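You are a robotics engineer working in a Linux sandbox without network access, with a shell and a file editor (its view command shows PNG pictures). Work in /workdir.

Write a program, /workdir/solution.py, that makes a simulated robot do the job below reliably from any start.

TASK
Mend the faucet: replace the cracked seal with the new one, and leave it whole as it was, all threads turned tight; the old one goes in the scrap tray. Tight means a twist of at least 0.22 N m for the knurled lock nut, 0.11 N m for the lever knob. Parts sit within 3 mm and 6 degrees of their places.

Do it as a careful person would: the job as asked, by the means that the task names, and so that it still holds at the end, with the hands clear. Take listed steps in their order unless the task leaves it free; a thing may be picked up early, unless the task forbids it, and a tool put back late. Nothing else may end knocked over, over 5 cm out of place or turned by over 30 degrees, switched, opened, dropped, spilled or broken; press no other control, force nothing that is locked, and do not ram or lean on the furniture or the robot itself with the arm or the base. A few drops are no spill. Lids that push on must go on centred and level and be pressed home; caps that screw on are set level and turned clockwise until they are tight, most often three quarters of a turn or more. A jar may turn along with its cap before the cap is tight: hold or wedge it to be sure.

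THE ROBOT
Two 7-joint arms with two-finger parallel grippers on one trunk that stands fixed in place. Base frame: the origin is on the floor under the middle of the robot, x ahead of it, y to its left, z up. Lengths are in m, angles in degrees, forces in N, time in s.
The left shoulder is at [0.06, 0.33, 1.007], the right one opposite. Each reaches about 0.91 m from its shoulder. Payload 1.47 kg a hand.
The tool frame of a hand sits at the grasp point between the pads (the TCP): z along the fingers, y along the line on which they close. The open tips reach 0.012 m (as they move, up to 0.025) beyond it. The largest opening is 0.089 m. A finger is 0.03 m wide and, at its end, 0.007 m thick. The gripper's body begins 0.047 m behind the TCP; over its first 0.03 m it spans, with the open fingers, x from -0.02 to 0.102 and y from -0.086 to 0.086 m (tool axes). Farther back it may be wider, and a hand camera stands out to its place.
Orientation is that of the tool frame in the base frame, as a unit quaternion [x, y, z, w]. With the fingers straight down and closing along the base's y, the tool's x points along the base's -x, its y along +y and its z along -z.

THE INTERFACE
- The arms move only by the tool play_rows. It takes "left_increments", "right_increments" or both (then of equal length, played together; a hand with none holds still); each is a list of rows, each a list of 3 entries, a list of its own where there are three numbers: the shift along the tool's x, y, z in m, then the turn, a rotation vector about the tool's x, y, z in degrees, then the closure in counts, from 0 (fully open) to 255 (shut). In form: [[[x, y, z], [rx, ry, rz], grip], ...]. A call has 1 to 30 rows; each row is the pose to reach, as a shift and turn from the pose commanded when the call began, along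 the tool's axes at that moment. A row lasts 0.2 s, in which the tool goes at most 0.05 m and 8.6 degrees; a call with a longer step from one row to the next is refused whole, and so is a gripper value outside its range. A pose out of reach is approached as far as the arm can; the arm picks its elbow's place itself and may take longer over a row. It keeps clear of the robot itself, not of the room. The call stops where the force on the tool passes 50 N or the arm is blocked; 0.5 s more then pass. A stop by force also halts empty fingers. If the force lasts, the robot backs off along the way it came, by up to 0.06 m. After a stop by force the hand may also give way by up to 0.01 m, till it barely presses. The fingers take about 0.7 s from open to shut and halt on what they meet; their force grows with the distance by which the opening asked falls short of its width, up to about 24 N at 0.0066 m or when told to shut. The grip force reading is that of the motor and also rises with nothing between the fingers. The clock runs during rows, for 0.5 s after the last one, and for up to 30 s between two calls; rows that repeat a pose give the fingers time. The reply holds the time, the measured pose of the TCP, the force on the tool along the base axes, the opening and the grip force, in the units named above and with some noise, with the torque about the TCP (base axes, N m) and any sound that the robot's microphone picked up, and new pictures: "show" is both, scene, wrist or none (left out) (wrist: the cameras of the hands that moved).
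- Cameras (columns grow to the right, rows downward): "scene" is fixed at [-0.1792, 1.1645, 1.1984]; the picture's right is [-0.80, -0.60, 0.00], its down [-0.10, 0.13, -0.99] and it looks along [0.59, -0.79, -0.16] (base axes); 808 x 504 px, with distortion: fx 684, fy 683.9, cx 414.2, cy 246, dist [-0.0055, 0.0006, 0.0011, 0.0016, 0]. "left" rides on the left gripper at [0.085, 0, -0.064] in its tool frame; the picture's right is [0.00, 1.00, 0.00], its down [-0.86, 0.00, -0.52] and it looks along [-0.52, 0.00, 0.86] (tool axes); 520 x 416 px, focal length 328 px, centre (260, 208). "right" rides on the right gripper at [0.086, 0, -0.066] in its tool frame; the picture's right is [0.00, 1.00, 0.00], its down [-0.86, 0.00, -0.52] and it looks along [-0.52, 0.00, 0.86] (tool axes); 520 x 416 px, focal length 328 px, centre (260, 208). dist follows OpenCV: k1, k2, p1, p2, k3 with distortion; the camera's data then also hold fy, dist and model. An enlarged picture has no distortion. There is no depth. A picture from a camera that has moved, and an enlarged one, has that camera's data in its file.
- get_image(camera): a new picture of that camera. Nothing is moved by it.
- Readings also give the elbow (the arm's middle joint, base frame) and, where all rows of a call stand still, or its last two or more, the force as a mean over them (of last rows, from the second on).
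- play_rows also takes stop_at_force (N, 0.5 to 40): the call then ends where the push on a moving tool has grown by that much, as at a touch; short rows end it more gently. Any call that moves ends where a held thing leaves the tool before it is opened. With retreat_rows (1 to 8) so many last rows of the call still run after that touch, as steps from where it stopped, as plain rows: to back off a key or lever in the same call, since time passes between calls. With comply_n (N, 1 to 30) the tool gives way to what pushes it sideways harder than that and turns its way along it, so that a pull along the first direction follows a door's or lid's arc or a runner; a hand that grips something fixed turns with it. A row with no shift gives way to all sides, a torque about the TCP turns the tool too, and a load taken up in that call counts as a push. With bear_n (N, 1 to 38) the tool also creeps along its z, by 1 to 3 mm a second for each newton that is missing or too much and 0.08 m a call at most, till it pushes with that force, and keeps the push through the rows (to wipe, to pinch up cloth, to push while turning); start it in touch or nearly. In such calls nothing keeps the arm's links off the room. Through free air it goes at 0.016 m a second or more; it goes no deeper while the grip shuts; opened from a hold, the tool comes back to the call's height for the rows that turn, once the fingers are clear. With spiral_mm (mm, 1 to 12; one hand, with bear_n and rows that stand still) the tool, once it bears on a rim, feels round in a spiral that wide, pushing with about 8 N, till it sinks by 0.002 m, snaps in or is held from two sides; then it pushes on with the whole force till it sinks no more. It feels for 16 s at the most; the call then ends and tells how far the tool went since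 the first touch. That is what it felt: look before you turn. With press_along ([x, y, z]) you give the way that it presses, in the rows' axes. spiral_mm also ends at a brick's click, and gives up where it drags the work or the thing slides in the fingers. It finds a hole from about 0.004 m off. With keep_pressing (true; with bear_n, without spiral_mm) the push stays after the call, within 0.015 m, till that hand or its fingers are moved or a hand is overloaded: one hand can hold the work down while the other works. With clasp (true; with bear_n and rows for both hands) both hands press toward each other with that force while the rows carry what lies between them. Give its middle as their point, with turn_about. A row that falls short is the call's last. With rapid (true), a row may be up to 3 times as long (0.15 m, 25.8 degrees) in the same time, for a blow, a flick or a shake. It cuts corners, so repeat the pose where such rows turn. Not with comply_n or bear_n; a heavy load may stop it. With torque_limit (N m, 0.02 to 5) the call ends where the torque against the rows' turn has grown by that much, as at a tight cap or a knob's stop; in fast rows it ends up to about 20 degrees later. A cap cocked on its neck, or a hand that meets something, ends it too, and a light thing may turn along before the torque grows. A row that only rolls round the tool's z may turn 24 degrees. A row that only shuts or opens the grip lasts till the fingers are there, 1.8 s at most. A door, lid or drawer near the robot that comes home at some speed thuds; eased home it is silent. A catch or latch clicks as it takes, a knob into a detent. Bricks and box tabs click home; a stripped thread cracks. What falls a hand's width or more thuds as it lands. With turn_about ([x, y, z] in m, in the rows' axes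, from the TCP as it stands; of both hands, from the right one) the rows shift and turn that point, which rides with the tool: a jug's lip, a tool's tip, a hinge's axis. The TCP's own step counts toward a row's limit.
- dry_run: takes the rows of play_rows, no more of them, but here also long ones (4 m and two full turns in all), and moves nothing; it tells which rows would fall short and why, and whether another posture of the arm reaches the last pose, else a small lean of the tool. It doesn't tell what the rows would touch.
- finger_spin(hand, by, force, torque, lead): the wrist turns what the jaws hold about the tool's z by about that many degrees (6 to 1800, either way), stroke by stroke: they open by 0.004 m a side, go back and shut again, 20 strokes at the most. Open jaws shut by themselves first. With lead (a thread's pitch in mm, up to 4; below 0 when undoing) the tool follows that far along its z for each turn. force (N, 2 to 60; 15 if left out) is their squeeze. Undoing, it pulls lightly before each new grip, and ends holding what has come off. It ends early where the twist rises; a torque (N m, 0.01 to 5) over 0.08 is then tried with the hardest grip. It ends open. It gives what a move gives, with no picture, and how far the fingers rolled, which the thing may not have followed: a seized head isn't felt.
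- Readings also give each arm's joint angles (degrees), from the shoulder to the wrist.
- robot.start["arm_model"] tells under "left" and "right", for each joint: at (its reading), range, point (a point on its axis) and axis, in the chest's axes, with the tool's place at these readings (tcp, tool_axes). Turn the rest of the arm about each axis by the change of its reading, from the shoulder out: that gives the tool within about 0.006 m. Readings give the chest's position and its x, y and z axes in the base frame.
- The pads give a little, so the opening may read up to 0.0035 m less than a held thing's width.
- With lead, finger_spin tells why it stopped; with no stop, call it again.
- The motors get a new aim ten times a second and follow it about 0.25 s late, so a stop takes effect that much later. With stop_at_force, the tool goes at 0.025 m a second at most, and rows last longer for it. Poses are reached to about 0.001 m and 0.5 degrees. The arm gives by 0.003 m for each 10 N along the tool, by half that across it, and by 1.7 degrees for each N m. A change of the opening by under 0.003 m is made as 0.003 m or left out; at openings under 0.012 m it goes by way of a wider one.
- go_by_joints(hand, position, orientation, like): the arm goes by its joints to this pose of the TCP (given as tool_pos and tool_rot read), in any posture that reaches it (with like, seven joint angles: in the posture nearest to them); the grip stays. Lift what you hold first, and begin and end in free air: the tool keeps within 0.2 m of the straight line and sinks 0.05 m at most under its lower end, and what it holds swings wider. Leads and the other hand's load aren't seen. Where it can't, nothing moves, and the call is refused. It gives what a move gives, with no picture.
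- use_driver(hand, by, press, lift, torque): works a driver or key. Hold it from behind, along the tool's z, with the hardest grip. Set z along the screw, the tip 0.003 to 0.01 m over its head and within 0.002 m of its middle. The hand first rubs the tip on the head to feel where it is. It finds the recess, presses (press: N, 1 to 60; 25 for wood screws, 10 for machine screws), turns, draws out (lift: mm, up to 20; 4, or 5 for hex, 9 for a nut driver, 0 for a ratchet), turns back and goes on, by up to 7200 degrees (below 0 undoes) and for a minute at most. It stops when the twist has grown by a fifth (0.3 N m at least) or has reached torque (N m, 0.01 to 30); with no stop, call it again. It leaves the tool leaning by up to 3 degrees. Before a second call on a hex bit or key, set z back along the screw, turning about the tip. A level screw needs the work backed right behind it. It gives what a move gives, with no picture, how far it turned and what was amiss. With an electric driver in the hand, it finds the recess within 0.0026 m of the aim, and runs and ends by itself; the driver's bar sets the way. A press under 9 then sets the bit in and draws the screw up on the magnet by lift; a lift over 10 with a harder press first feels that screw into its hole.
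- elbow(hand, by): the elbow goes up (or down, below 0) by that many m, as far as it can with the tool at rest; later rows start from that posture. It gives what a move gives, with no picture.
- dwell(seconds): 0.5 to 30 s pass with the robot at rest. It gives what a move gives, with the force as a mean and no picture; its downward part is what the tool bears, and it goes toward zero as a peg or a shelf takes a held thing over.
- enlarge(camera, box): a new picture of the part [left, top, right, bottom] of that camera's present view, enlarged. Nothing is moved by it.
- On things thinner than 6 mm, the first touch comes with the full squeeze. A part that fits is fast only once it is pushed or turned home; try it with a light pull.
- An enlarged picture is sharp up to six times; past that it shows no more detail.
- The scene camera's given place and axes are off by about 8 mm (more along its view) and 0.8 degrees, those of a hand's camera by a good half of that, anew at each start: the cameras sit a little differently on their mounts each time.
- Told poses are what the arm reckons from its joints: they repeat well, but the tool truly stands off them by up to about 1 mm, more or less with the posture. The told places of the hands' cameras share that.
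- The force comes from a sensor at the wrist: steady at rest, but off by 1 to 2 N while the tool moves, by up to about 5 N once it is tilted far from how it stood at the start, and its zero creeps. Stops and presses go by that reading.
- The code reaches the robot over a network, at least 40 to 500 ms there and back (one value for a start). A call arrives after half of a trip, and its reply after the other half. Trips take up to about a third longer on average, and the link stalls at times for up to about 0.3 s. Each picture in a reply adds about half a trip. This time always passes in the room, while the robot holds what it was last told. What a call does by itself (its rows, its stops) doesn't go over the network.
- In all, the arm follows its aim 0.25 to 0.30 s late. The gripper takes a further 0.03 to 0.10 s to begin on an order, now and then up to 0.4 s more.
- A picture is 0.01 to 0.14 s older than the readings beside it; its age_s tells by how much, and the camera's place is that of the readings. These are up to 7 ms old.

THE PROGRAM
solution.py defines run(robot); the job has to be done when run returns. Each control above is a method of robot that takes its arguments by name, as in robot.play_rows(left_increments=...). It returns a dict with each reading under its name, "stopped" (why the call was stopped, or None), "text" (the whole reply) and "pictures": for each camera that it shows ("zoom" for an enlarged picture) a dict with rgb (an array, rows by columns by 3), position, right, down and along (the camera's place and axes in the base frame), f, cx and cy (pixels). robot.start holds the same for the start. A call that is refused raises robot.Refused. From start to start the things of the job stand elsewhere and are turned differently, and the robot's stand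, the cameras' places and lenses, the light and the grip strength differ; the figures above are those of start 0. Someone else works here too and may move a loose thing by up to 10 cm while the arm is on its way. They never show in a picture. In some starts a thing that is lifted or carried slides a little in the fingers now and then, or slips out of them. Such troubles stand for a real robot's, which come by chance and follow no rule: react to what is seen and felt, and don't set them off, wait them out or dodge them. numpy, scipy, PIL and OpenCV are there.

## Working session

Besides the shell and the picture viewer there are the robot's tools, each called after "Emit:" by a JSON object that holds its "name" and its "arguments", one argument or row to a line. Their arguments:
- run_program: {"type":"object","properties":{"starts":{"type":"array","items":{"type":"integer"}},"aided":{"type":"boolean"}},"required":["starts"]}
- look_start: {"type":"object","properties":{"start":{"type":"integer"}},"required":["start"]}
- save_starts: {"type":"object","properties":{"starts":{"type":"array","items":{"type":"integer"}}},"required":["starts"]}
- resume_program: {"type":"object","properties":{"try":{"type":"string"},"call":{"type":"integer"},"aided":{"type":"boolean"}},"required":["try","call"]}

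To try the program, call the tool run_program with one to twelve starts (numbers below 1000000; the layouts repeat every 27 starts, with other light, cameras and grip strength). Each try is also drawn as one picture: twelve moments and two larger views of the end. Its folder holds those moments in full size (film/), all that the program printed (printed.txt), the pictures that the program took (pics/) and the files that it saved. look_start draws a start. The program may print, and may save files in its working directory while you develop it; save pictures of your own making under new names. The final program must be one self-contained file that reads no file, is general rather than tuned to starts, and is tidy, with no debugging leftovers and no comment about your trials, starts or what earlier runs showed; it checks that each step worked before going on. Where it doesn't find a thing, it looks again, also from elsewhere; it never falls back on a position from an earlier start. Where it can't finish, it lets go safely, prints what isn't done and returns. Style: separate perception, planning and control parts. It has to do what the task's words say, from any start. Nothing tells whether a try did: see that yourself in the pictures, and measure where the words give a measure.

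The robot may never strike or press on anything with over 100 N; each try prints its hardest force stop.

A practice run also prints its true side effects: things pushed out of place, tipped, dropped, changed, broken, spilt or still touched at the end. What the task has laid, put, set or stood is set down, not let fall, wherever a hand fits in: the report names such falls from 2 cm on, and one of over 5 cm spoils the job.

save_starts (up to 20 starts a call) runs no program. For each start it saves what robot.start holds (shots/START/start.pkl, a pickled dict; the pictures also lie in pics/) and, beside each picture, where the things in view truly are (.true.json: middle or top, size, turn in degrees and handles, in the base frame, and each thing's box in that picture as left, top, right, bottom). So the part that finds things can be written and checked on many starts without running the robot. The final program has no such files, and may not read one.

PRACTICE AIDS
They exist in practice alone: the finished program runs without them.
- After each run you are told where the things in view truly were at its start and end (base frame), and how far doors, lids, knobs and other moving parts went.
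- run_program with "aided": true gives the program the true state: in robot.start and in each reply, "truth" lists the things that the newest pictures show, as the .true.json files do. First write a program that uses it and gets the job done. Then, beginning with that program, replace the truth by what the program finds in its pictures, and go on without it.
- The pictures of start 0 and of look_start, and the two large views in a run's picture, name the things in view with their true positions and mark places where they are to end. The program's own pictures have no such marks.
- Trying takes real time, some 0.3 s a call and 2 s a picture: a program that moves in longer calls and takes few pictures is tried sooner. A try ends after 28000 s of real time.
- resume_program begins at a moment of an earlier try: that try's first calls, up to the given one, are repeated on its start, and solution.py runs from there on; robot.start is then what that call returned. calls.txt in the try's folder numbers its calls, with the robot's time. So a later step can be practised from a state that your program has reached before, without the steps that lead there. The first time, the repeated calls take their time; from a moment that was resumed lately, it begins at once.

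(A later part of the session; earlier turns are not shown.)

View /workdir/dev/m.png

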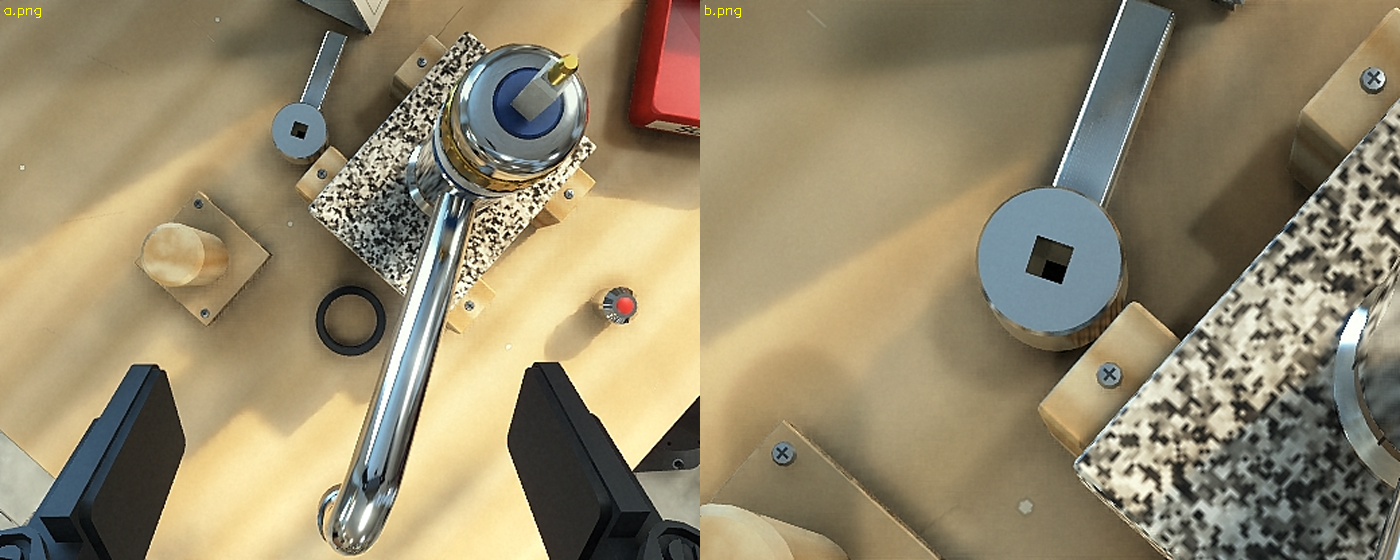

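```bash
cd /workdir/dev; wc -l src/*.py; cat src/a_base.py src/b_shapes.py
```

```text
   126 src/a_base.py
   164 src/b_shapes.py
   402 src/c_perception.py
   308 src/d_planning.py
   133 src/e_control.py
   919 src/f_job.py
  2052 total
"""Mend the faucet: strip it, swap the cracked seal for the new one, build it up again.

Parts of this file: geometry, shapes of the things, perception, planning, control, the job.
Lengths are in m, angles in degrees, forces in N.
"""
from contextlib import suppress
from dataclasses import dataclass, field

import cv2
import numpy as np
from scipy import ndimage
from scipy.optimize import least_squares
from scipy.spatial.transform import Rotation


class Failure(Exception):
    """A step cannot be completed."""


class Slipped(Failure):
    """The held part has left the fingers."""


# =============================================================================
# Geometry
# =============================================================================

UP = np.array([0.0, 0.0, 1.0])
FULL_OPENING = 0.0888
PAD_HALF_WIDTH = 0.015


def unit(vectors):
    vectors = np.asarray(vectors, float)
    return vectors / np.maximum(np.linalg.norm(vectors, axis=-1, keepdims=True), 1e-12)


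def wrap(angle, period=360.0):
    return (angle + period / 2) % period - period / 2


def heading(angle):
    """Level unit vector(s) with the given azimuth."""
    angle = np.radians(angle)
    return np.stack([np.cos(angle), np.sin(angle), np.zeros_like(angle)], -1)


def azimuth(vector):
    return float(np.degrees(np.arctan2(vector[1], vector[0])))


def span(a, b):
    """Level distance between two points."""
    return float(np.hypot(a[0] - b[0], a[1] - b[1]))


def at_height(point, z):
    return np.array([point[0], point[1], z], float)


def turn(axis, angle):
    return Rotation.from_euler(axis, angle, degrees=True).as_matrix()


def tool_axes(yaw, tilt=0.0, roll=0.0):
    """Tool orientation: the camera side faces `yaw`, the fingers swing toward it by `tilt`."""
    return turn("z", yaw) @ turn("x", roll) @ np.diag([1.0, -1.0, -1.0]) @ turn("y", tilt)


def tool_angles(axes):
    """Yaw, tilt and roll of a tool orientation."""
    yaw = azimuth(axes[:, 1]) + 90
    roll = -np.degrees(np.arcsin(np.clip(axes[2, 1], -1, 1)))
    rest = tool_axes(yaw, 0, roll).T @ axes
    return np.array([wrap(yaw), np.degrees(np.arctan2(rest[0, 2], rest[0, 0])), roll])


def tip_reach(opening):
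    """How far the fingertips reach beyond the TCP at this opening."""
    return np.sqrt(0.055 ** 2 - (opening / 2 - 0.0089) ** 2) - 0.03004


class Pose:
    """A place and an orientation; `a * b` is b given in the frame a."""

    def __init__(self, origin=(0, 0, 0), axes=None):
        self.origin = np.array(origin, float)
        self.axes = np.eye(3) if axes is None else np.array(axes, float)

    def __mul__(self, other):
        return Pose(self.origin + self.axes @ other.origin, self.axes @ other.axes)

    def inverse(self):
        return Pose(-self.axes.T @ self.origin, self.axes.T)

    def to_world(self, points):
        return np.asarray(points, float) @ self.axes.T + self.origin

    def to_local(self, points):
        return (np.asarray(points, float) - self.origin) @ self.axes

    def shifted(self, shift):
        return Pose(self.origin + shift, self.axes)

    def nudged(self, twist):
        """Shifted by twist[:3] and turned about its own origin by the rotation vector twist[3:]."""
        rotation = Rotation.from_rotvec(twist[3:], degrees=True).as_matrix()
        return Pose(self.origin + twist[:3], rotation @ self.axes)

    @property
    def yaw(self):
        return azimuth(self.axes[:, 0])

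    @property
    def lean(self):
        return float(np.degrees(np.arccos(np.clip(self.axes[2, 2], -1, 1))))


def upright(origin, yaw=0.0):
    return Pose(origin, turn("z", yaw))


def tool_pose(origin, yaw, tilt=0.0):
    return Pose(origin, tool_axes(yaw, tilt))


# =============================================================================
# Shapes of the things
# =============================================================================

class Shape:
    """A body of revolution about z, given in mm by its section, with the edges that a picture shows of it.

    `section` runs anticlockwise in (radius, height); `rims` are circles and `lines` straight edges;
    `tube` is (one end, other end, radius) of a round rod that is fixed to it; `stretch` makes it oval.
    """

    CELL = 0.0002

    def __init__(self, section=(), rims=(), lines=(), tube=None, stretch=(1, 1, 1)):
        self.stretch = np.array(stretch, float)
        self.section = np.array(section, float).reshape(-1, 2) / 1000
        self.rims = np.array(rims, float).reshape(-1, 2) / 1000
        self.lines = np.array(lines, float).reshape(-1, 2, 3) / 1000
        self.tube = tube and [np.array(value, float) / 1000 for value in tube]
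        self.radius, self.height = np.vstack([self.section, self.rims, [[0, 0]]]).max(0)
        self.solid = np.zeros((int(self.height / self.CELL) + 3, int(self.radius / self.CELL) + 3), np.uint8)
        if len(self.section):
            cv2.fillPoly(self.solid, [np.round(self.section / self.CELL).astype(np.int32)], 1)
            self.solid = cv2.erode(self.solid, np.ones((3, 3), np.uint8))
            self.solid[0] = 0

    def contains(self, points):
        points = points / self.stretch
        rows = np.clip(points[..., 2] / self.CELL + 0.5, 0, self.solid.shape[0] - 1).astype(int)
        columns = np.clip(np.hypot(points[..., 0], points[..., 1]) / self.CELL + 0.5, 0, self.solid.shape[1] - 1)
        return self.solid[rows, columns.astype(int)] > 0

    def edges(self, eye, spacing=0.002):
        """Points on the rims, lines and silhouette as seen from `eye`, and the edge's direction at each."""
        points, directions, lines = [], [], list(self.lines)
        for radius, height in self.rims:
            angles = np.linspace(0, 360, max(24, int(2 * np.pi * radius / spacing)), endpoint=False)
            points.append(radius * heading(angles) + UP * height)
            directions.append(heading(angles + 90))
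        for low, high in zip(self.section, self.section[1:]):
            if high[1] - low[1] > 0.001:
                slope = (high[0] - low[0]) / (high[1] - low[1])
                cosine = (low[0] + slope * (eye[2] - low[1])) / max(np.hypot(eye[0], eye[1]), 1e-6)
                if abs(cosine) < 0.95:
                    for side in (-1, 1):
                        outward = heading(azimuth(eye) + side * np.degrees(np.arccos(cosine)))
                        lines.append([low[0] * outward + UP * low[1], high[0] * outward + UP * high[1]])
        if self.tube:
            begin, end, radius = self.tube
            along = unit(end - begin)
            to_eye = (eye - begin) - along * ((eye - begin) @ along)
            cosine = radius / np.linalg.norm(to_eye)
            for side in (-1, 1):
                offset = radius * (cosine * unit(to_eye) + side * np.sqrt(1 - cosine ** 2) * np.cross(along, unit(to_eye)))
                lines.append([begin + offset, end + offset])
        for begin, end in lines:
            count = max(1, int(np.linalg.norm(end - begin) / spacing))
            points.append(begin + (end - begin) * (np.arange(count)[:, None] + 0.5) / count)
            directions.append(np.tile(unit(end - begin), (count, 1)))
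        return np.vstack(points) * self.stretch, unit(np.vstack(directions) * self.stretch)


def ring_section(inner, outer, height):
    return [(inner, 0), (outer, 0), (outer, height), (inner, height)]


def seal_shape(width=0.0515):
    """A seal, squeezed to that width along y."""
    rims = [(25.5, 1.4), (25.5, 7.6), (19.4, 7.6), (19.4, 1.4)]
    section = [(20.8, 0), (24.1, 0), *rims[:2], (24.1, 9), (20.8, 9), *rims[2:]]
    return Shape(section, rims, stretch=(1, min(1, width / 0.0515), 1))


def square_lines(half_x, half_y, height):
    corners = [(half_x, half_y), (-half_x, half_y), (-half_x, -half_y), (half_x, -half_y)]
    return [((*corners[i - 1], height), (*corners[i], height)) for i in range(4)]


def tube_point(distance):
    """The middle of the spout's tube at this distance from its hub's axis, in the spout's frame."""
    return np.array([distance, 0, 0.0235 + 0.404 * distance])


def tube_between(near, far):
    return 1000 * tube_point(near / 1000), 1000 * tube_point(far / 1000), 9.9


DOT = Shape(rims=[(5.85, 0)])
TUBE = Shape(tube=tube_between(45, 160))
HANDLE_EDGES = [((24, side * 7.8, 12), (80, side * 7.8, 20)) for side in (-1, 1)] + [((81.5, -7, 20), (81.5, 7, 20))]
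HANDLE = Shape(lines=HANDLE_EDGES)
POST = Shape([(0, 68), (18.75, 68), (18.75, 142), (17.4, 145), (16.2, 145), (16.2, 156), (15.2, 158), (12.6, 158),
              (12.6, 171), (5.5, 172), (5.5, 192), (3, 192), (3, 201), (0, 202)],
             rims=[(12.6, 171), (15.2, 158), (16.2, 156), (18.75, 142), (2.8, 200.5)])
PEG = Shape([(0, 12), (19.1, 12), (19.1, 65.5), (16, 69), (0, 69)], rims=[(16, 69), (19.2, 65.5)],
            lines=square_lines(35, 35, 12))
FAUCET = Shape(lines=square_lines(75, 55, 55) + [np.add(edge, (0, 0, 172)) for edge in HANDLE_EDGES]
               + [np.add(edge, (-150, 95, 0)) for edge in square_lines(35, 35, 12)])
LOAD = Shape(ring_section(0, 34, 34))  # encloses any of the small parts
TRAY = Shape(lines=square_lines(55, 55, 28) + square_lines(51, 51, 28))

DOT_LEVEL = 0.2136
POST_TOP = 0.2025
SHOULDER = 0.145
SLAB_TOP = 0.055
TRAY_FLOOR, TRAY_RIM = 0.003, 0.028
PEG_FOOT, PEG_TOP = 0.012, 0.069
PEG_FROM_FAUCET = np.array([-0.150, 0.095, 0.0])
ANY = (-9, 9)


@dataclass(frozen=True, eq=False)
class Part:
    """A part of the faucet. Its frame lies in the middle of its underside.

    `seat`: the height of that point over the table when the part is in place; `width`: what the jaws read on it;
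    `swatch`: (radius, height) of a circle on it that shows its colour; `colour`: the ranges of its warmth,
    greenness and brightness there, relative to the table; `grab`: how far over its underside the fingertips end;
    `catch`: how far over its seat it meets the step of the post that guides it;
    `pitch` and `twist`: of its thread, and the twist that counts as tight.
    """
    name: str
    shape: Shape
    seat: float
    width: float
    swatch: tuple
    colour: tuple
    grab: float = 0.0015
    catch: float = 0.0
    pitch: float = 0.0
    twist: float = 0.0
    rubber: bool = False


KNOB = Part("lever knob",
            Shape([(0, 0), (12.2, 0), (12.2, 9), (13.3, 12), (13.3, 17), (8.75, 21.1), (0, 21.1)],
                  rims=[(5.85, 21.4), (8.75, 21.1), (13.3, 17)]),
            seat=0.1925, width=0.027, swatch=(0.003, 0.021), colour=(ANY, (-9, -0.2), ANY),
            grab=0.004, pitch=0.001, twist=0.11)
LEVER_HUB = Shape([(0, 0), (19.7, 0), (19.9, 17), (16.9, 20.6), (0, 20.6)],
                  rims=[(16.9, 20.6), (19.9, 17), (19.7, 0)])
LEVER = Part("faucet lever",
             Shape(LEVER_HUB.section * 1000, LEVER_HUB.rims * 1000, HANDLE_EDGES + square_lines(5.3, 5.3, 20.5)),
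             seat=0.172, width=0.039, swatch=(0.012, 0.0205), colour=((-1.2, 0), ANY, ANY), grab=0.003, catch=0.018)
DOME = Part("dome cover",
            Shape([(12.95, 0), (24.9, 0), (24.9, 5), (24, 8.8), (22, 11.5), (18, 13.6), (12.95, 14)],
                  rims=[(12.95, 14), (24.9, 0)]),
            seat=0.158, width=0.048, swatch=(0.018, 0.0135), colour=((-1.2, 0), ANY, ANY), catch=0.012)
NUT = Part("knurled lock nut", Shape(ring_section(17, 25.4, 13.2), rims=[(17, 13.2), (25.35, 13.2), (25.6, 0)]),
           seat=0.145, width=0.050, swatch=(0.021, 0.013), colour=((0.15, 9), (-0.1, 9), ANY), pitch=0.0015, twist=0.22)
GLIDE = Part("glide ring", Shape(ring_section(19.3, 26.5, 9), rims=[(19.3, 9), (26.8, 9), (26.5, 0)]),
             seat=0.136, width=0.053, swatch=(0.023, 0.009), colour=((-0.9, -0.1), ANY, (-0.5, 9)), catch=0.007)
SEAL = dict(shape=seal_shape(), width=0.051, swatch=(0.0225, 0.009), grab=0.001, rubber=True)
TOP_SEAL = Part("blue top seal", seat=0.127, colour=((-9, -0.7), ANY, ANY), **SEAL)
OLD_SEAL = Part("cracked seal", seat=0.068, colour=((-0.25, 0.25), (-0.2, 0.1), ANY), **SEAL)
NEW_SEAL = Part("new seal", seat=0.068, colour=((-0.9, 0.2), ANY, (-9, -0.6)), **SEAL)
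SPOUT = Part("swivel spout",
             Shape(ring_section(19.5, 25.5, 57.6), rims=[(25.7, 57.6), (19.6, 57.6), (19.6, 50.5), (19.6, 0)],
                   tube=tube_between(28, 160)),
             seat=0.077, width=0.020, swatch=(0.0227, 0.059), colour=TOP_SEAL.colour)

SOFT_GRIP = 0.038  # the opening that carries a seal without folding it
```

```bash
cd /workdir/dev; cat src/c_perception.py
```

```text
# =============================================================================
# Perception
# =============================================================================

def camera_pose(picture):
    axes = np.array([picture["right"], picture["down"], picture["along"]], float).T
    return Pose(picture["position"], Rotation.from_matrix(axes).as_matrix())


class View:
    """One picture with its camera's pose, the pose and opening of the hand, and the table's tint in that camera."""

    def __init__(self, picture, pose, tool=None, opening=FULL_OPENING, wood=None):
        self.pose, self.tool, self.opening, self.wood = pose, tool, opening, wood
        self.focal = np.array([picture["f"], picture.get("fy", picture["f"])], float)
        self.centre = np.array([picture["cx"], picture["cy"]], float) - 0.5
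        rgb = np.asarray(picture["rgb"])
        if picture.get("dist") is not None:
            matrix = np.array([[self.focal[0], 0, self.centre[0]], [0, self.focal[1], self.centre[1]], [0, 0, 1]])
            rgb = cv2.undistort(rgb, matrix, np.array(picture["dist"], float))
        self.rgb = rgb.astype(np.float32)
        self.size = np.array(rgb.shape[1::-1])
        self.tensors = {}

    def project(self, points):
        local = self.pose.to_local(points)
        return self.centre + self.focal * local[..., :2] / np.maximum(local[..., 2:], 1e-3)

    def ray(self, pixel):
        return unit(self.pose.axes @ np.r_[(np.asarray(pixel) - self.centre) / self.focal, 1])

    def on_level(self, pixel, z):
        ray = self.ray(pixel)
        return self.pose.origin + ray * (z - self.pose.origin[2]) / ray[2]

    def scale(self, point):
        """Pixels per m at the point."""
        return self.focal[0] / max(self.pose.to_local(point)[2], 0.02)

    def shows(self, points, border=2):
        pixels = self.project(points)
        return np.all((pixels >= border) & (pixels < self.size - 1 - border), axis=-1)


class HandCamera:
    """A hand's camera: where it is told to sit on the tool, and where it has been found to sit."""

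    def __init__(self, picture, tool):
        self.told_mount = tool.inverse() * camera_pose(picture)
        self.mount = self.told_mount
        self.lens = View(picture, Pose())
        self.wood = None

    def view(self, picture, opening):
        tool = camera_pose(picture) * self.told_mount.inverse()
        return View(picture, tool * self.mount, tool, opening, self.wood)

    def box_around(self, tool, point, radius):
        """The part of the picture that shows a ball around the point, or None if that is most of it."""
        local = (tool * self.mount).to_local(point)
        size = self.lens.size
        half = max(self.lens.scale(local) * radius / unit(local)[2], size[1] / 12) * size / size[1]
        if half[1] > 0.45 * size[1]:
            return None
        middle = np.clip(self.lens.project(local), half, size - half)
        return [int(v) for v in np.round(np.r_[middle - half, middle + half])]

    def tool_for(self, point, distance, yaw, tilt):
        """The tool pose from which the camera looks right at the point."""
        axes = tool_axes(yaw, tilt)
        return Pose(point - axes @ self.mount.to_world([0, 0, distance]), axes)


def speckle_map(view):
    """High where the picture is finely speckled in all directions, as the stone slab is."""
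    grey = cv2.GaussianBlur(view.rgb.mean(2), (0, 0), 0.7)
    fine = np.sqrt(np.maximum(cv2.cornerMinEigenVal(grey, 3, 3), 0))
    coarse = cv2.GaussianBlur(grey, (0, 0), 3)
    edges = np.hypot(cv2.Sobel(coarse, -1, 1, 0), cv2.Sobel(coarse, -1, 0, 1)) / 8
    low = ndimage.percentile_filter((fine - 0.85 * edges)[::2, ::2], 15, size=8)
    return cv2.GaussianBlur(cv2.resize(low, tuple(int(v) for v in view.size)), (0, 0), 6)


def slab_pixel(view):
    """The middle of the speckled slab in the picture, or None."""
    speckle = speckle_map(view)
    if speckle.max() < 0.8:
        return None
    rows, columns = np.nonzero(speckle > 0.4 * speckle.max())
    pixels, peak = np.c_[columns, rows], np.unravel_index(speckle.argmax(), speckle.shape)[::-1]
    return pixels[np.linalg.norm(pixels - peak, axis=1) < 110].mean(0)


def meeting_point(origins, rays):
    """The point nearest to all rays, and its largest distance from one."""
    across = np.eye(3) - np.einsum("ni,nj->nij", rays, rays)
    point = np.linalg.lstsq(across.sum(0), np.einsum("nij,nj->i", across, origins), rcond=None)[0]
    return point, np.linalg.norm(np.einsum("nij,nj->ni", across, point - origins), axis=1).max()


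def redness(rgb):
    red, green, blue = np.moveaxis(rgb, -1, 0)
    return np.minimum(2 * (red - green), red + blue - 2 * green) / (red + green + blue + 40)


def red_dot_pixel(view, guess, reach):
    """Where the knob's red dot is in the picture, within `reach` of the guess, or None."""
    scale = view.scale(guess)
    radius = 0.0062 * scale
    shrink = max(1.0, radius / 6)
    red = cv2.resize(redness(cv2.GaussianBlur(view.rgb, (0, 0), 0.5 + shrink / 2)), None, fx=1 / shrink, fy=1 / shrink)
    radius /= shrink
    half = int(2.3 * radius) + 1
    distance = np.hypot(*np.mgrid[-half:half + 1, -half:half + 1])
    core = (distance < 0.75 * radius).astype(np.float32)
    around = cv2.dilate(cv2.blur(red, (3, 3)), ((distance > 1.8 * radius) & (distance < 2.3 * radius)).astype(np.uint8))
    score = cv2.filter2D(red, -1, core / core.sum()) - np.maximum(around, 0)
    pixels = (np.stack(np.mgrid[:red.shape[0], :red.shape[1]][::-1], -1) + 0.5) * shrink - 0.5
    score[np.linalg.norm(pixels - view.project(guess), axis=-1) > reach * scale] = -1
    best = np.unravel_index(score.argmax(), score.shape)
    trace('dot score', score[best])
    return pixels[best] if score[best] > 0.03 else None


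def edge_tensor(view, blur):
    """Products of the colour picture's slopes, scaled so that an edge gives about its relative contrast."""
    blur = round(2 ** (round(2 * np.log2(blur)) / 2), 2)
    if blur not in view.tensors:
        smooth = cv2.GaussianBlur(view.rgb, (0, 0), blur)
        level = cv2.GaussianBlur(view.rgb.mean(2), (0, 0), 3 + 2 * blur) + 30
        gain = (2.5 * (blur + 0.7) / 8 / level)[..., None]
        dx, dy = cv2.Sobel(smooth, -1, 1, 0) * gain, cv2.Sobel(smooth, -1, 0, 1) * gain
        view.tensors[blur] = np.dstack([(dx * dx).mean(2), (dx * dy).mean(2), (dy * dy).mean(2)])
    return view.tensors[blur]


def sample(image, pixels):
    flat = pixels.reshape(-1, 2).astype(np.float32)
    padded = np.vstack([flat, np.zeros((-len(flat) % 1024, 2), np.float32)]).reshape(-1, 1024, 2)
    values = cv2.remap(image, padded, None, cv2.INTER_LINEAR)
    return values.reshape(-1, *image.shape[2:])[:len(flat)].reshape(*pixels.shape[:-1], *image.shape[2:])


def inside_fingers(points, opening):
    """Whether points of the tool frame lie in a finger."""
    outward, back = np.abs(points[..., 1]) - opening / 2, tip_reach(opening) - points[..., 2]
    return (np.abs(points[..., 0]) < PAD_HALF_WIDTH + 0.001) & (back > -0.001) & (outward > -0.0005) \
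        & (outward < 0.01 + 0.5 * back)


def hidden(view, points, bodies=()):
    """Whether the fingers or the bodies, given as (shape, pose), hide each point from the camera."""
    steps = np.r_[np.arange(0.0005, 0.01, 0.0005), np.arange(0.01, 0.16, 0.0015)]
    rays = points[:, None] + unit(view.pose.origin - points)[:, None] * steps[:, None]
    blocked = np.zeros(rays.shape[:2], bool)
    for shape, pose in bodies:
        blocked |= shape.contains(pose.to_local(rays))
    covered = blocked.any(1)
    if view.tool is not None:
        depths = np.arange(0.03, 0.125, 0.002)
        near = view.pose.origin + unit(points - view.pose.origin)[:, None] * depths[:, None]
        ahead = depths < np.linalg.norm(points - view.pose.origin, axis=1)[:, None]
        covered |= (inside_fingers(view.tool.to_local(near), view.opening) & ahead).any(1)
    return covered | ~view.shows(points, 3)


def edge_support(view, points, directions, pose, twists, blur, contrast):
    """For each twist of the pose, how well the picture's edges lie on the given ones (0 to 1)."""
    tensor, scores = edge_tensor(view, blur), []
    for chunk in np.array_split(twists, 1 + len(twists) * len(points) // 400000):
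        axes = Rotation.from_rotvec(chunk[:, 3:], degrees=True).as_matrix() @ pose.axes
        world = points @ axes.transpose(0, 2, 1) + (pose.origin + chunk[:, :3])[:, None]
        pixels = view.project(world)
        u, v = np.moveaxis(unit(view.project(world + 1e-4 * directions @ axes.transpose(0, 2, 1)) - pixels), -1, 0)
        xx, xy, yy = np.moveaxis(sample(tensor, pixels), -1, 0)
        along = np.maximum(xx * u * u + 2 * xy * u * v + yy * v * v, 0)
        across = np.maximum(xx + yy - along, 0)
        scores.append(((np.sqrt(across) - np.sqrt(along)) / (np.sqrt(xx + yy) + contrast)).mean(1))
    return np.concatenate(scores)


@dataclass
class Fit:
    pose: Pose
    score: float


def slide(vector):
    return np.r_[vector, 0, 0, 0]


def swivel(vector, about=(0, 0, 0)):
    """A turn by the rotation vector about a point that is given relative to the pose's origin."""
    return np.r_[np.cross(about, np.radians(vector)), vector]


def level_slides(reach):
    return [slide([reach, 0, 0]), slide([0, reach, 0])]


def fit_shape(view, shape, guess, freedoms, bodies=(), contrast=0.12, budget=6000, trials=4, accept=None, costs=None):
    """Moves the shape from the guess, by up to each of the twists `freedoms`, until its edges lie on the picture's.

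    `costs` are taken off the score for the full use of each freedom; `accept` can turn down a pose.
    """
    def scores_of(shares, blur):
        support = edge_support(view, points, directions, guess, shares @ freedoms, max(1, blur), contrast)
        return support if costs is None else support - np.abs(shares) @ costs

    def visible(pose):
        points, directions = shape.edges(pose.to_local(view.pose.origin))
        seen = ~hidden(view, pose.to_world(points), [(shape, pose), *bodies])
        return points[seen], directions[seen]

    points, directions = visible(guess)
    if len(points) < 10:
        return Fit(guess, 0.0)
    freedoms, home = np.array(freedoms, float), view.project(guess.to_world(points))
    travel = np.array([np.percentile(np.linalg.norm(view.project(guess.nudged(twist / 50).to_world(points)) - home, axis=1), 90)
                       for twist in freedoms]) * 50 + 1e-6
    pitch = 1.5
    while np.prod(2 * np.ceil(travel / pitch) + 1) > budget:
        pitch *= 1.15
    counts = np.ceil(travel / pitch).astype(int)
    grid = np.stack(np.meshgrid(*[np.arange(-n, n + 1) / n for n in counts], indexing="ij"), -1)
    shares = grid.reshape(-1, len(counts))
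    scores = scores_of(shares, 0.55 * pitch)
    peaks = np.flatnonzero(ndimage.maximum_filter(scores.reshape(grid.shape[:-1]), 3).ravel() == scores)
    around = np.stack(np.meshgrid(*[[0, -1, 1]] * len(counts)), -1).reshape(-1, len(counts))
    best = Fit(guess, 0.0)
    for peak in peaks[np.argsort(-scores[peaks])][:trials]:
        share, step = shares[peak], pitch * 0.7
        points, directions = visible(guess.nudged(share @ freedoms))
        if len(points) < 10:
            continue
        while step > 0.06:
            for _ in range(6):
                tried = np.clip(share + around * step / travel, -1.15, 1.15)
                support = scores_of(tried, 0.8 * step)
                share = tried[support.argmax()]
                if support.argmax() == 0:
                    break
            step /= 2
        pose = guess.nudged(share @ freedoms)
        if support.max() > best.score and (accept is None or accept(pose)):
            best = Fit(pose, float(support.max()))
    return best


def sight_dot(view, guess, reach):
    """The exact pixel of the middle of the knob's red dot, or None."""
    pixel = red_dot_pixel(view, guess, reach)
    if pixel is None:
        return None
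    rough = view.pose.origin + view.ray(pixel) * np.linalg.norm(guess - view.pose.origin)
    freedoms = [slide(0.003 * view.pose.axes[:, 0]), slide(0.003 * view.pose.axes[:, 1]),
                slide(0.1 * (rough - view.pose.origin))]
    fit = fit_shape(view, DOT, Pose(rough), freedoms)
    trace('dot fit', fit.score, np.linalg.norm(fit.pose.origin - view.pose.origin) / np.linalg.norm(guess - view.pose.origin))
    return view.project(fit.pose.origin) if fit.score > 0.3 else None


def calibrate(camera, sightings, dot, height=None):
    """Finds the camera's true mount and the dot's place from (view, pixel) pairs. Returns the dot and the misfit."""
    def misses(values):
        mount, point = camera.told_mount.nudged(values[:6]), values[6:]
        errors = []
        for view, pixel in sightings:
            local = (view.tool * mount).to_local(point)
            errors.append((local[:2] - local[2] * (pixel - view.centre) / view.focal) / (0.003 * local[2]))
        errors += [values[:3] / 0.005, values[3:6] / 0.5, [0.0 if height is None else (point[2] - height) / 0.0001]]
        return np.concatenate(errors)

    result = least_squares(misses, np.r_[np.zeros(6), dot], x_scale=[1e-3] * 3 + [1] * 3 + [1e-3] * 3, loss="soft_l1")
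    camera.mount = camera.told_mount.nudged(result.x[:6])
    trace('mount', result.x[:3] * 1000, result.x[3:6], 'dot', result.x[6:], 'res', result.fun[:-7].round(1))
    return result.x[6:], float(np.median(np.abs(result.fun[:-7])))


def tints(rgb):
    """Warmth, greenness and brightness on a log scale; shadows hardly change the first two."""
    red, green, blue = np.moveaxis(np.log(rgb + 8), -1, 0)
    return np.stack([red - blue, 2 * green - red - blue, green], -1)


def circle(pose, radius, height, count=48):
    return pose.to_world(radius * heading(np.arange(count) * 360 / count) + UP * height)


def table_tint(view, foot):
    points = np.vstack([circle(Pose(foot), radius, 0) for radius in np.arange(0.1, 0.2, 0.01)])
    return np.median(tints(sample(view.rgb, view.project(points[~hidden(view, points)]))), axis=0) * [1, 1, 0]


def has_colour(view, part, pose, bodies=()):
    """Whether the picture has the part's colour where the part would show it; glare on metal passes too."""
    points = circle(pose, *part.swatch)
    points = points[~hidden(view, points, bodies)]
    around = circle(pose, part.shape.radius + 0.012, 0)
    around = around[~hidden(view, around, [(part.shape, pose)])]
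    if len(points) < 8 or len(around) < 4:
        return False
    rgb = sample(view.rgb, view.project(points))
    if np.median(rgb.max(1)) > 243 and not part.rubber:
        return True
    colour = np.median(tints(rgb), axis=0) - view.wood
    colour[2] -= np.median(tints(sample(view.rgb, view.project(around)))[:, 2])
    view.colour = colour
    return all(low <= value <= high for value, (low, high) in zip(colour, part.colour))


def bare_wood(view, points):
    """Whether the picture shows plain table at each of these points of the table's plane."""
    if "wood" not in view.tensors:
        tint = tints(cv2.GaussianBlur(view.rgb, (0, 0), 1.2)) - view.wood
        tensor = edge_tensor(view, 1.4)
        plain = (tint[..., 0] > -0.16) & (tint[..., 0] < 0.27) & (np.abs(tint[..., 1]) < 0.11) \
            & (tensor[..., 0] + tensor[..., 2] < 0.4 ** 2)
        view.tensors["wood"] = plain.astype(np.float32)
    return sample(view.tensors["wood"], view.project(points)) > 0.5


class TableMap:
    """Where the table has been seen bare, on a grid around the faucet."""

    CELL, HALF = 0.004, 130

    def __init__(self, foot):
        self.foot = foot
        steps = np.arange(-self.HALF, self.HALF + 1) * self.CELL
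        self.points = foot + np.stack(np.meshgrid(steps, steps, [0.0], indexing="ij"), -1)[:, :, 0]
        self.bare = np.zeros(self.points.shape[:2], bool)
        self.room = np.zeros(self.bare.shape)

    def _update(self):
        cluttered = ndimage.label(~self.bare)[0]
        specks = np.bincount(cluttered.ravel())[cluttered] <= 4
        self.room = ndimage.distance_transform_edt(self.bare | specks) * self.CELL

    def add(self, view):
        self.bare |= bare_wood(view, self.points)
        self._update()

    def revise(self, view, spot, radius, bodies):
        near = np.linalg.norm(self.points - spot, axis=-1) < radius
        points = self.points[near]
        self.bare[near] = np.where(hidden(view, points, bodies), self.bare[near], bare_wood(view, points))
        self._update()

    def room_at(self, points):
        """How far the bare table reaches around each point."""
        cells = np.round((np.asarray(points) - self.foot)[..., :2] / self.CELL).astype(int) + self.HALF
        return self.room[tuple(np.moveaxis(np.clip(cells, 0, 2 * self.HALF), -1, 0))]


def fit_yaw(view, shape, guess, reach, bodies=()):
    return fit_shape(view, shape, guess, [swivel(UP * reach)], bodies)


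def find_tray(view, table_z):
    """The tray's pose if the picture shows all of it, else None."""
    tint = tints(cv2.GaussianBlur(view.rgb, (0, 0), 1.0)) - view.wood
    red = ((tint[..., 1] < -0.22) & (tint[..., 0] > -0.1)).astype(np.uint8)
    red = cv2.morphologyEx(red, cv2.MORPH_OPEN, np.ones((3, 3), np.uint8))
    best = Fit(None, 0.2)
    for contour in cv2.findContours(red, cv2.RETR_EXTERNAL, cv2.CHAIN_APPROX_SIMPLE)[0]:
        corners = np.array([view.on_level(pixel, table_z + TRAY_RIM) for pixel in cv2.convexHull(contour)[:, 0]])
        (x, y), sides, yaw = cv2.minAreaRect((corners[:, :2] * 1000).astype(np.float32))
        if 80 < min(sides) and max(sides) < 150:
            fit = fit_shape(view, TRAY, upright([x / 1000, y / 1000, table_z], yaw), [*level_slides(0.015), swivel(UP * 8)])
            trace('tray', sides, fit.pose, fit.score)
            best = max(best, fit, key=lambda found: found.score)
    return best.pose


def find_lying(view, part, guess, reach, bodies=(), possible=None, least=0.22):
    """The pose of the part where it lies flat within `reach` of the guess, or None; `possible` can rule out places."""
    def accept(pose):
        return (possible is None or possible(pose.origin)) and has_colour(view, part, pose, bodies)

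    wide = reach > 0.03
    fit = fit_shape(view, LEVER_HUB if part is LEVER else part.shape, guess, level_slides(reach), bodies,
                    budget=25000 if wide else 6000, trials=10 if wide else 4, accept=accept)
    if part is LEVER and fit.score:
        fit = fit_yaw(view, HANDLE, fit.pose, 180, bodies)
        fit = fit_shape(view, part.shape, fit.pose, [*level_slides(0.002), swivel(UP * 3)], bodies)
    trace('lying', part.name, fit.pose, fit.score, accept(fit.pose), getattr(view, 'colour', None))
    return fit.pose if fit.score > least else None


def fit_held(view, shape, held, reach, swing, pivot=None, bodies=()):
    """Fits a held thing, which can slide between the pads and swing about their axis; poses are in the tool frame."""
    guess, across = view.tool * held, view.tool.axes[:, 1]
    ray = unit(guess.origin - view.pose.origin)
    about = UP * 0 if pivot is None else view.tool.to_world(pivot) - guess.origin
    freedoms = [slide(reach * ray), slide(reach * unit(np.cross(across, ray))), swivel(swing * across, about),
                slide(0.0006 * across)]
    cost = min(0.06, 10 * reach)
    fit = fit_shape(view, shape, guess, freedoms, bodies, costs=[cost, cost, 0.02, 0])
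    return Fit(view.tool.inverse() * fit.pose, fit.score)
```

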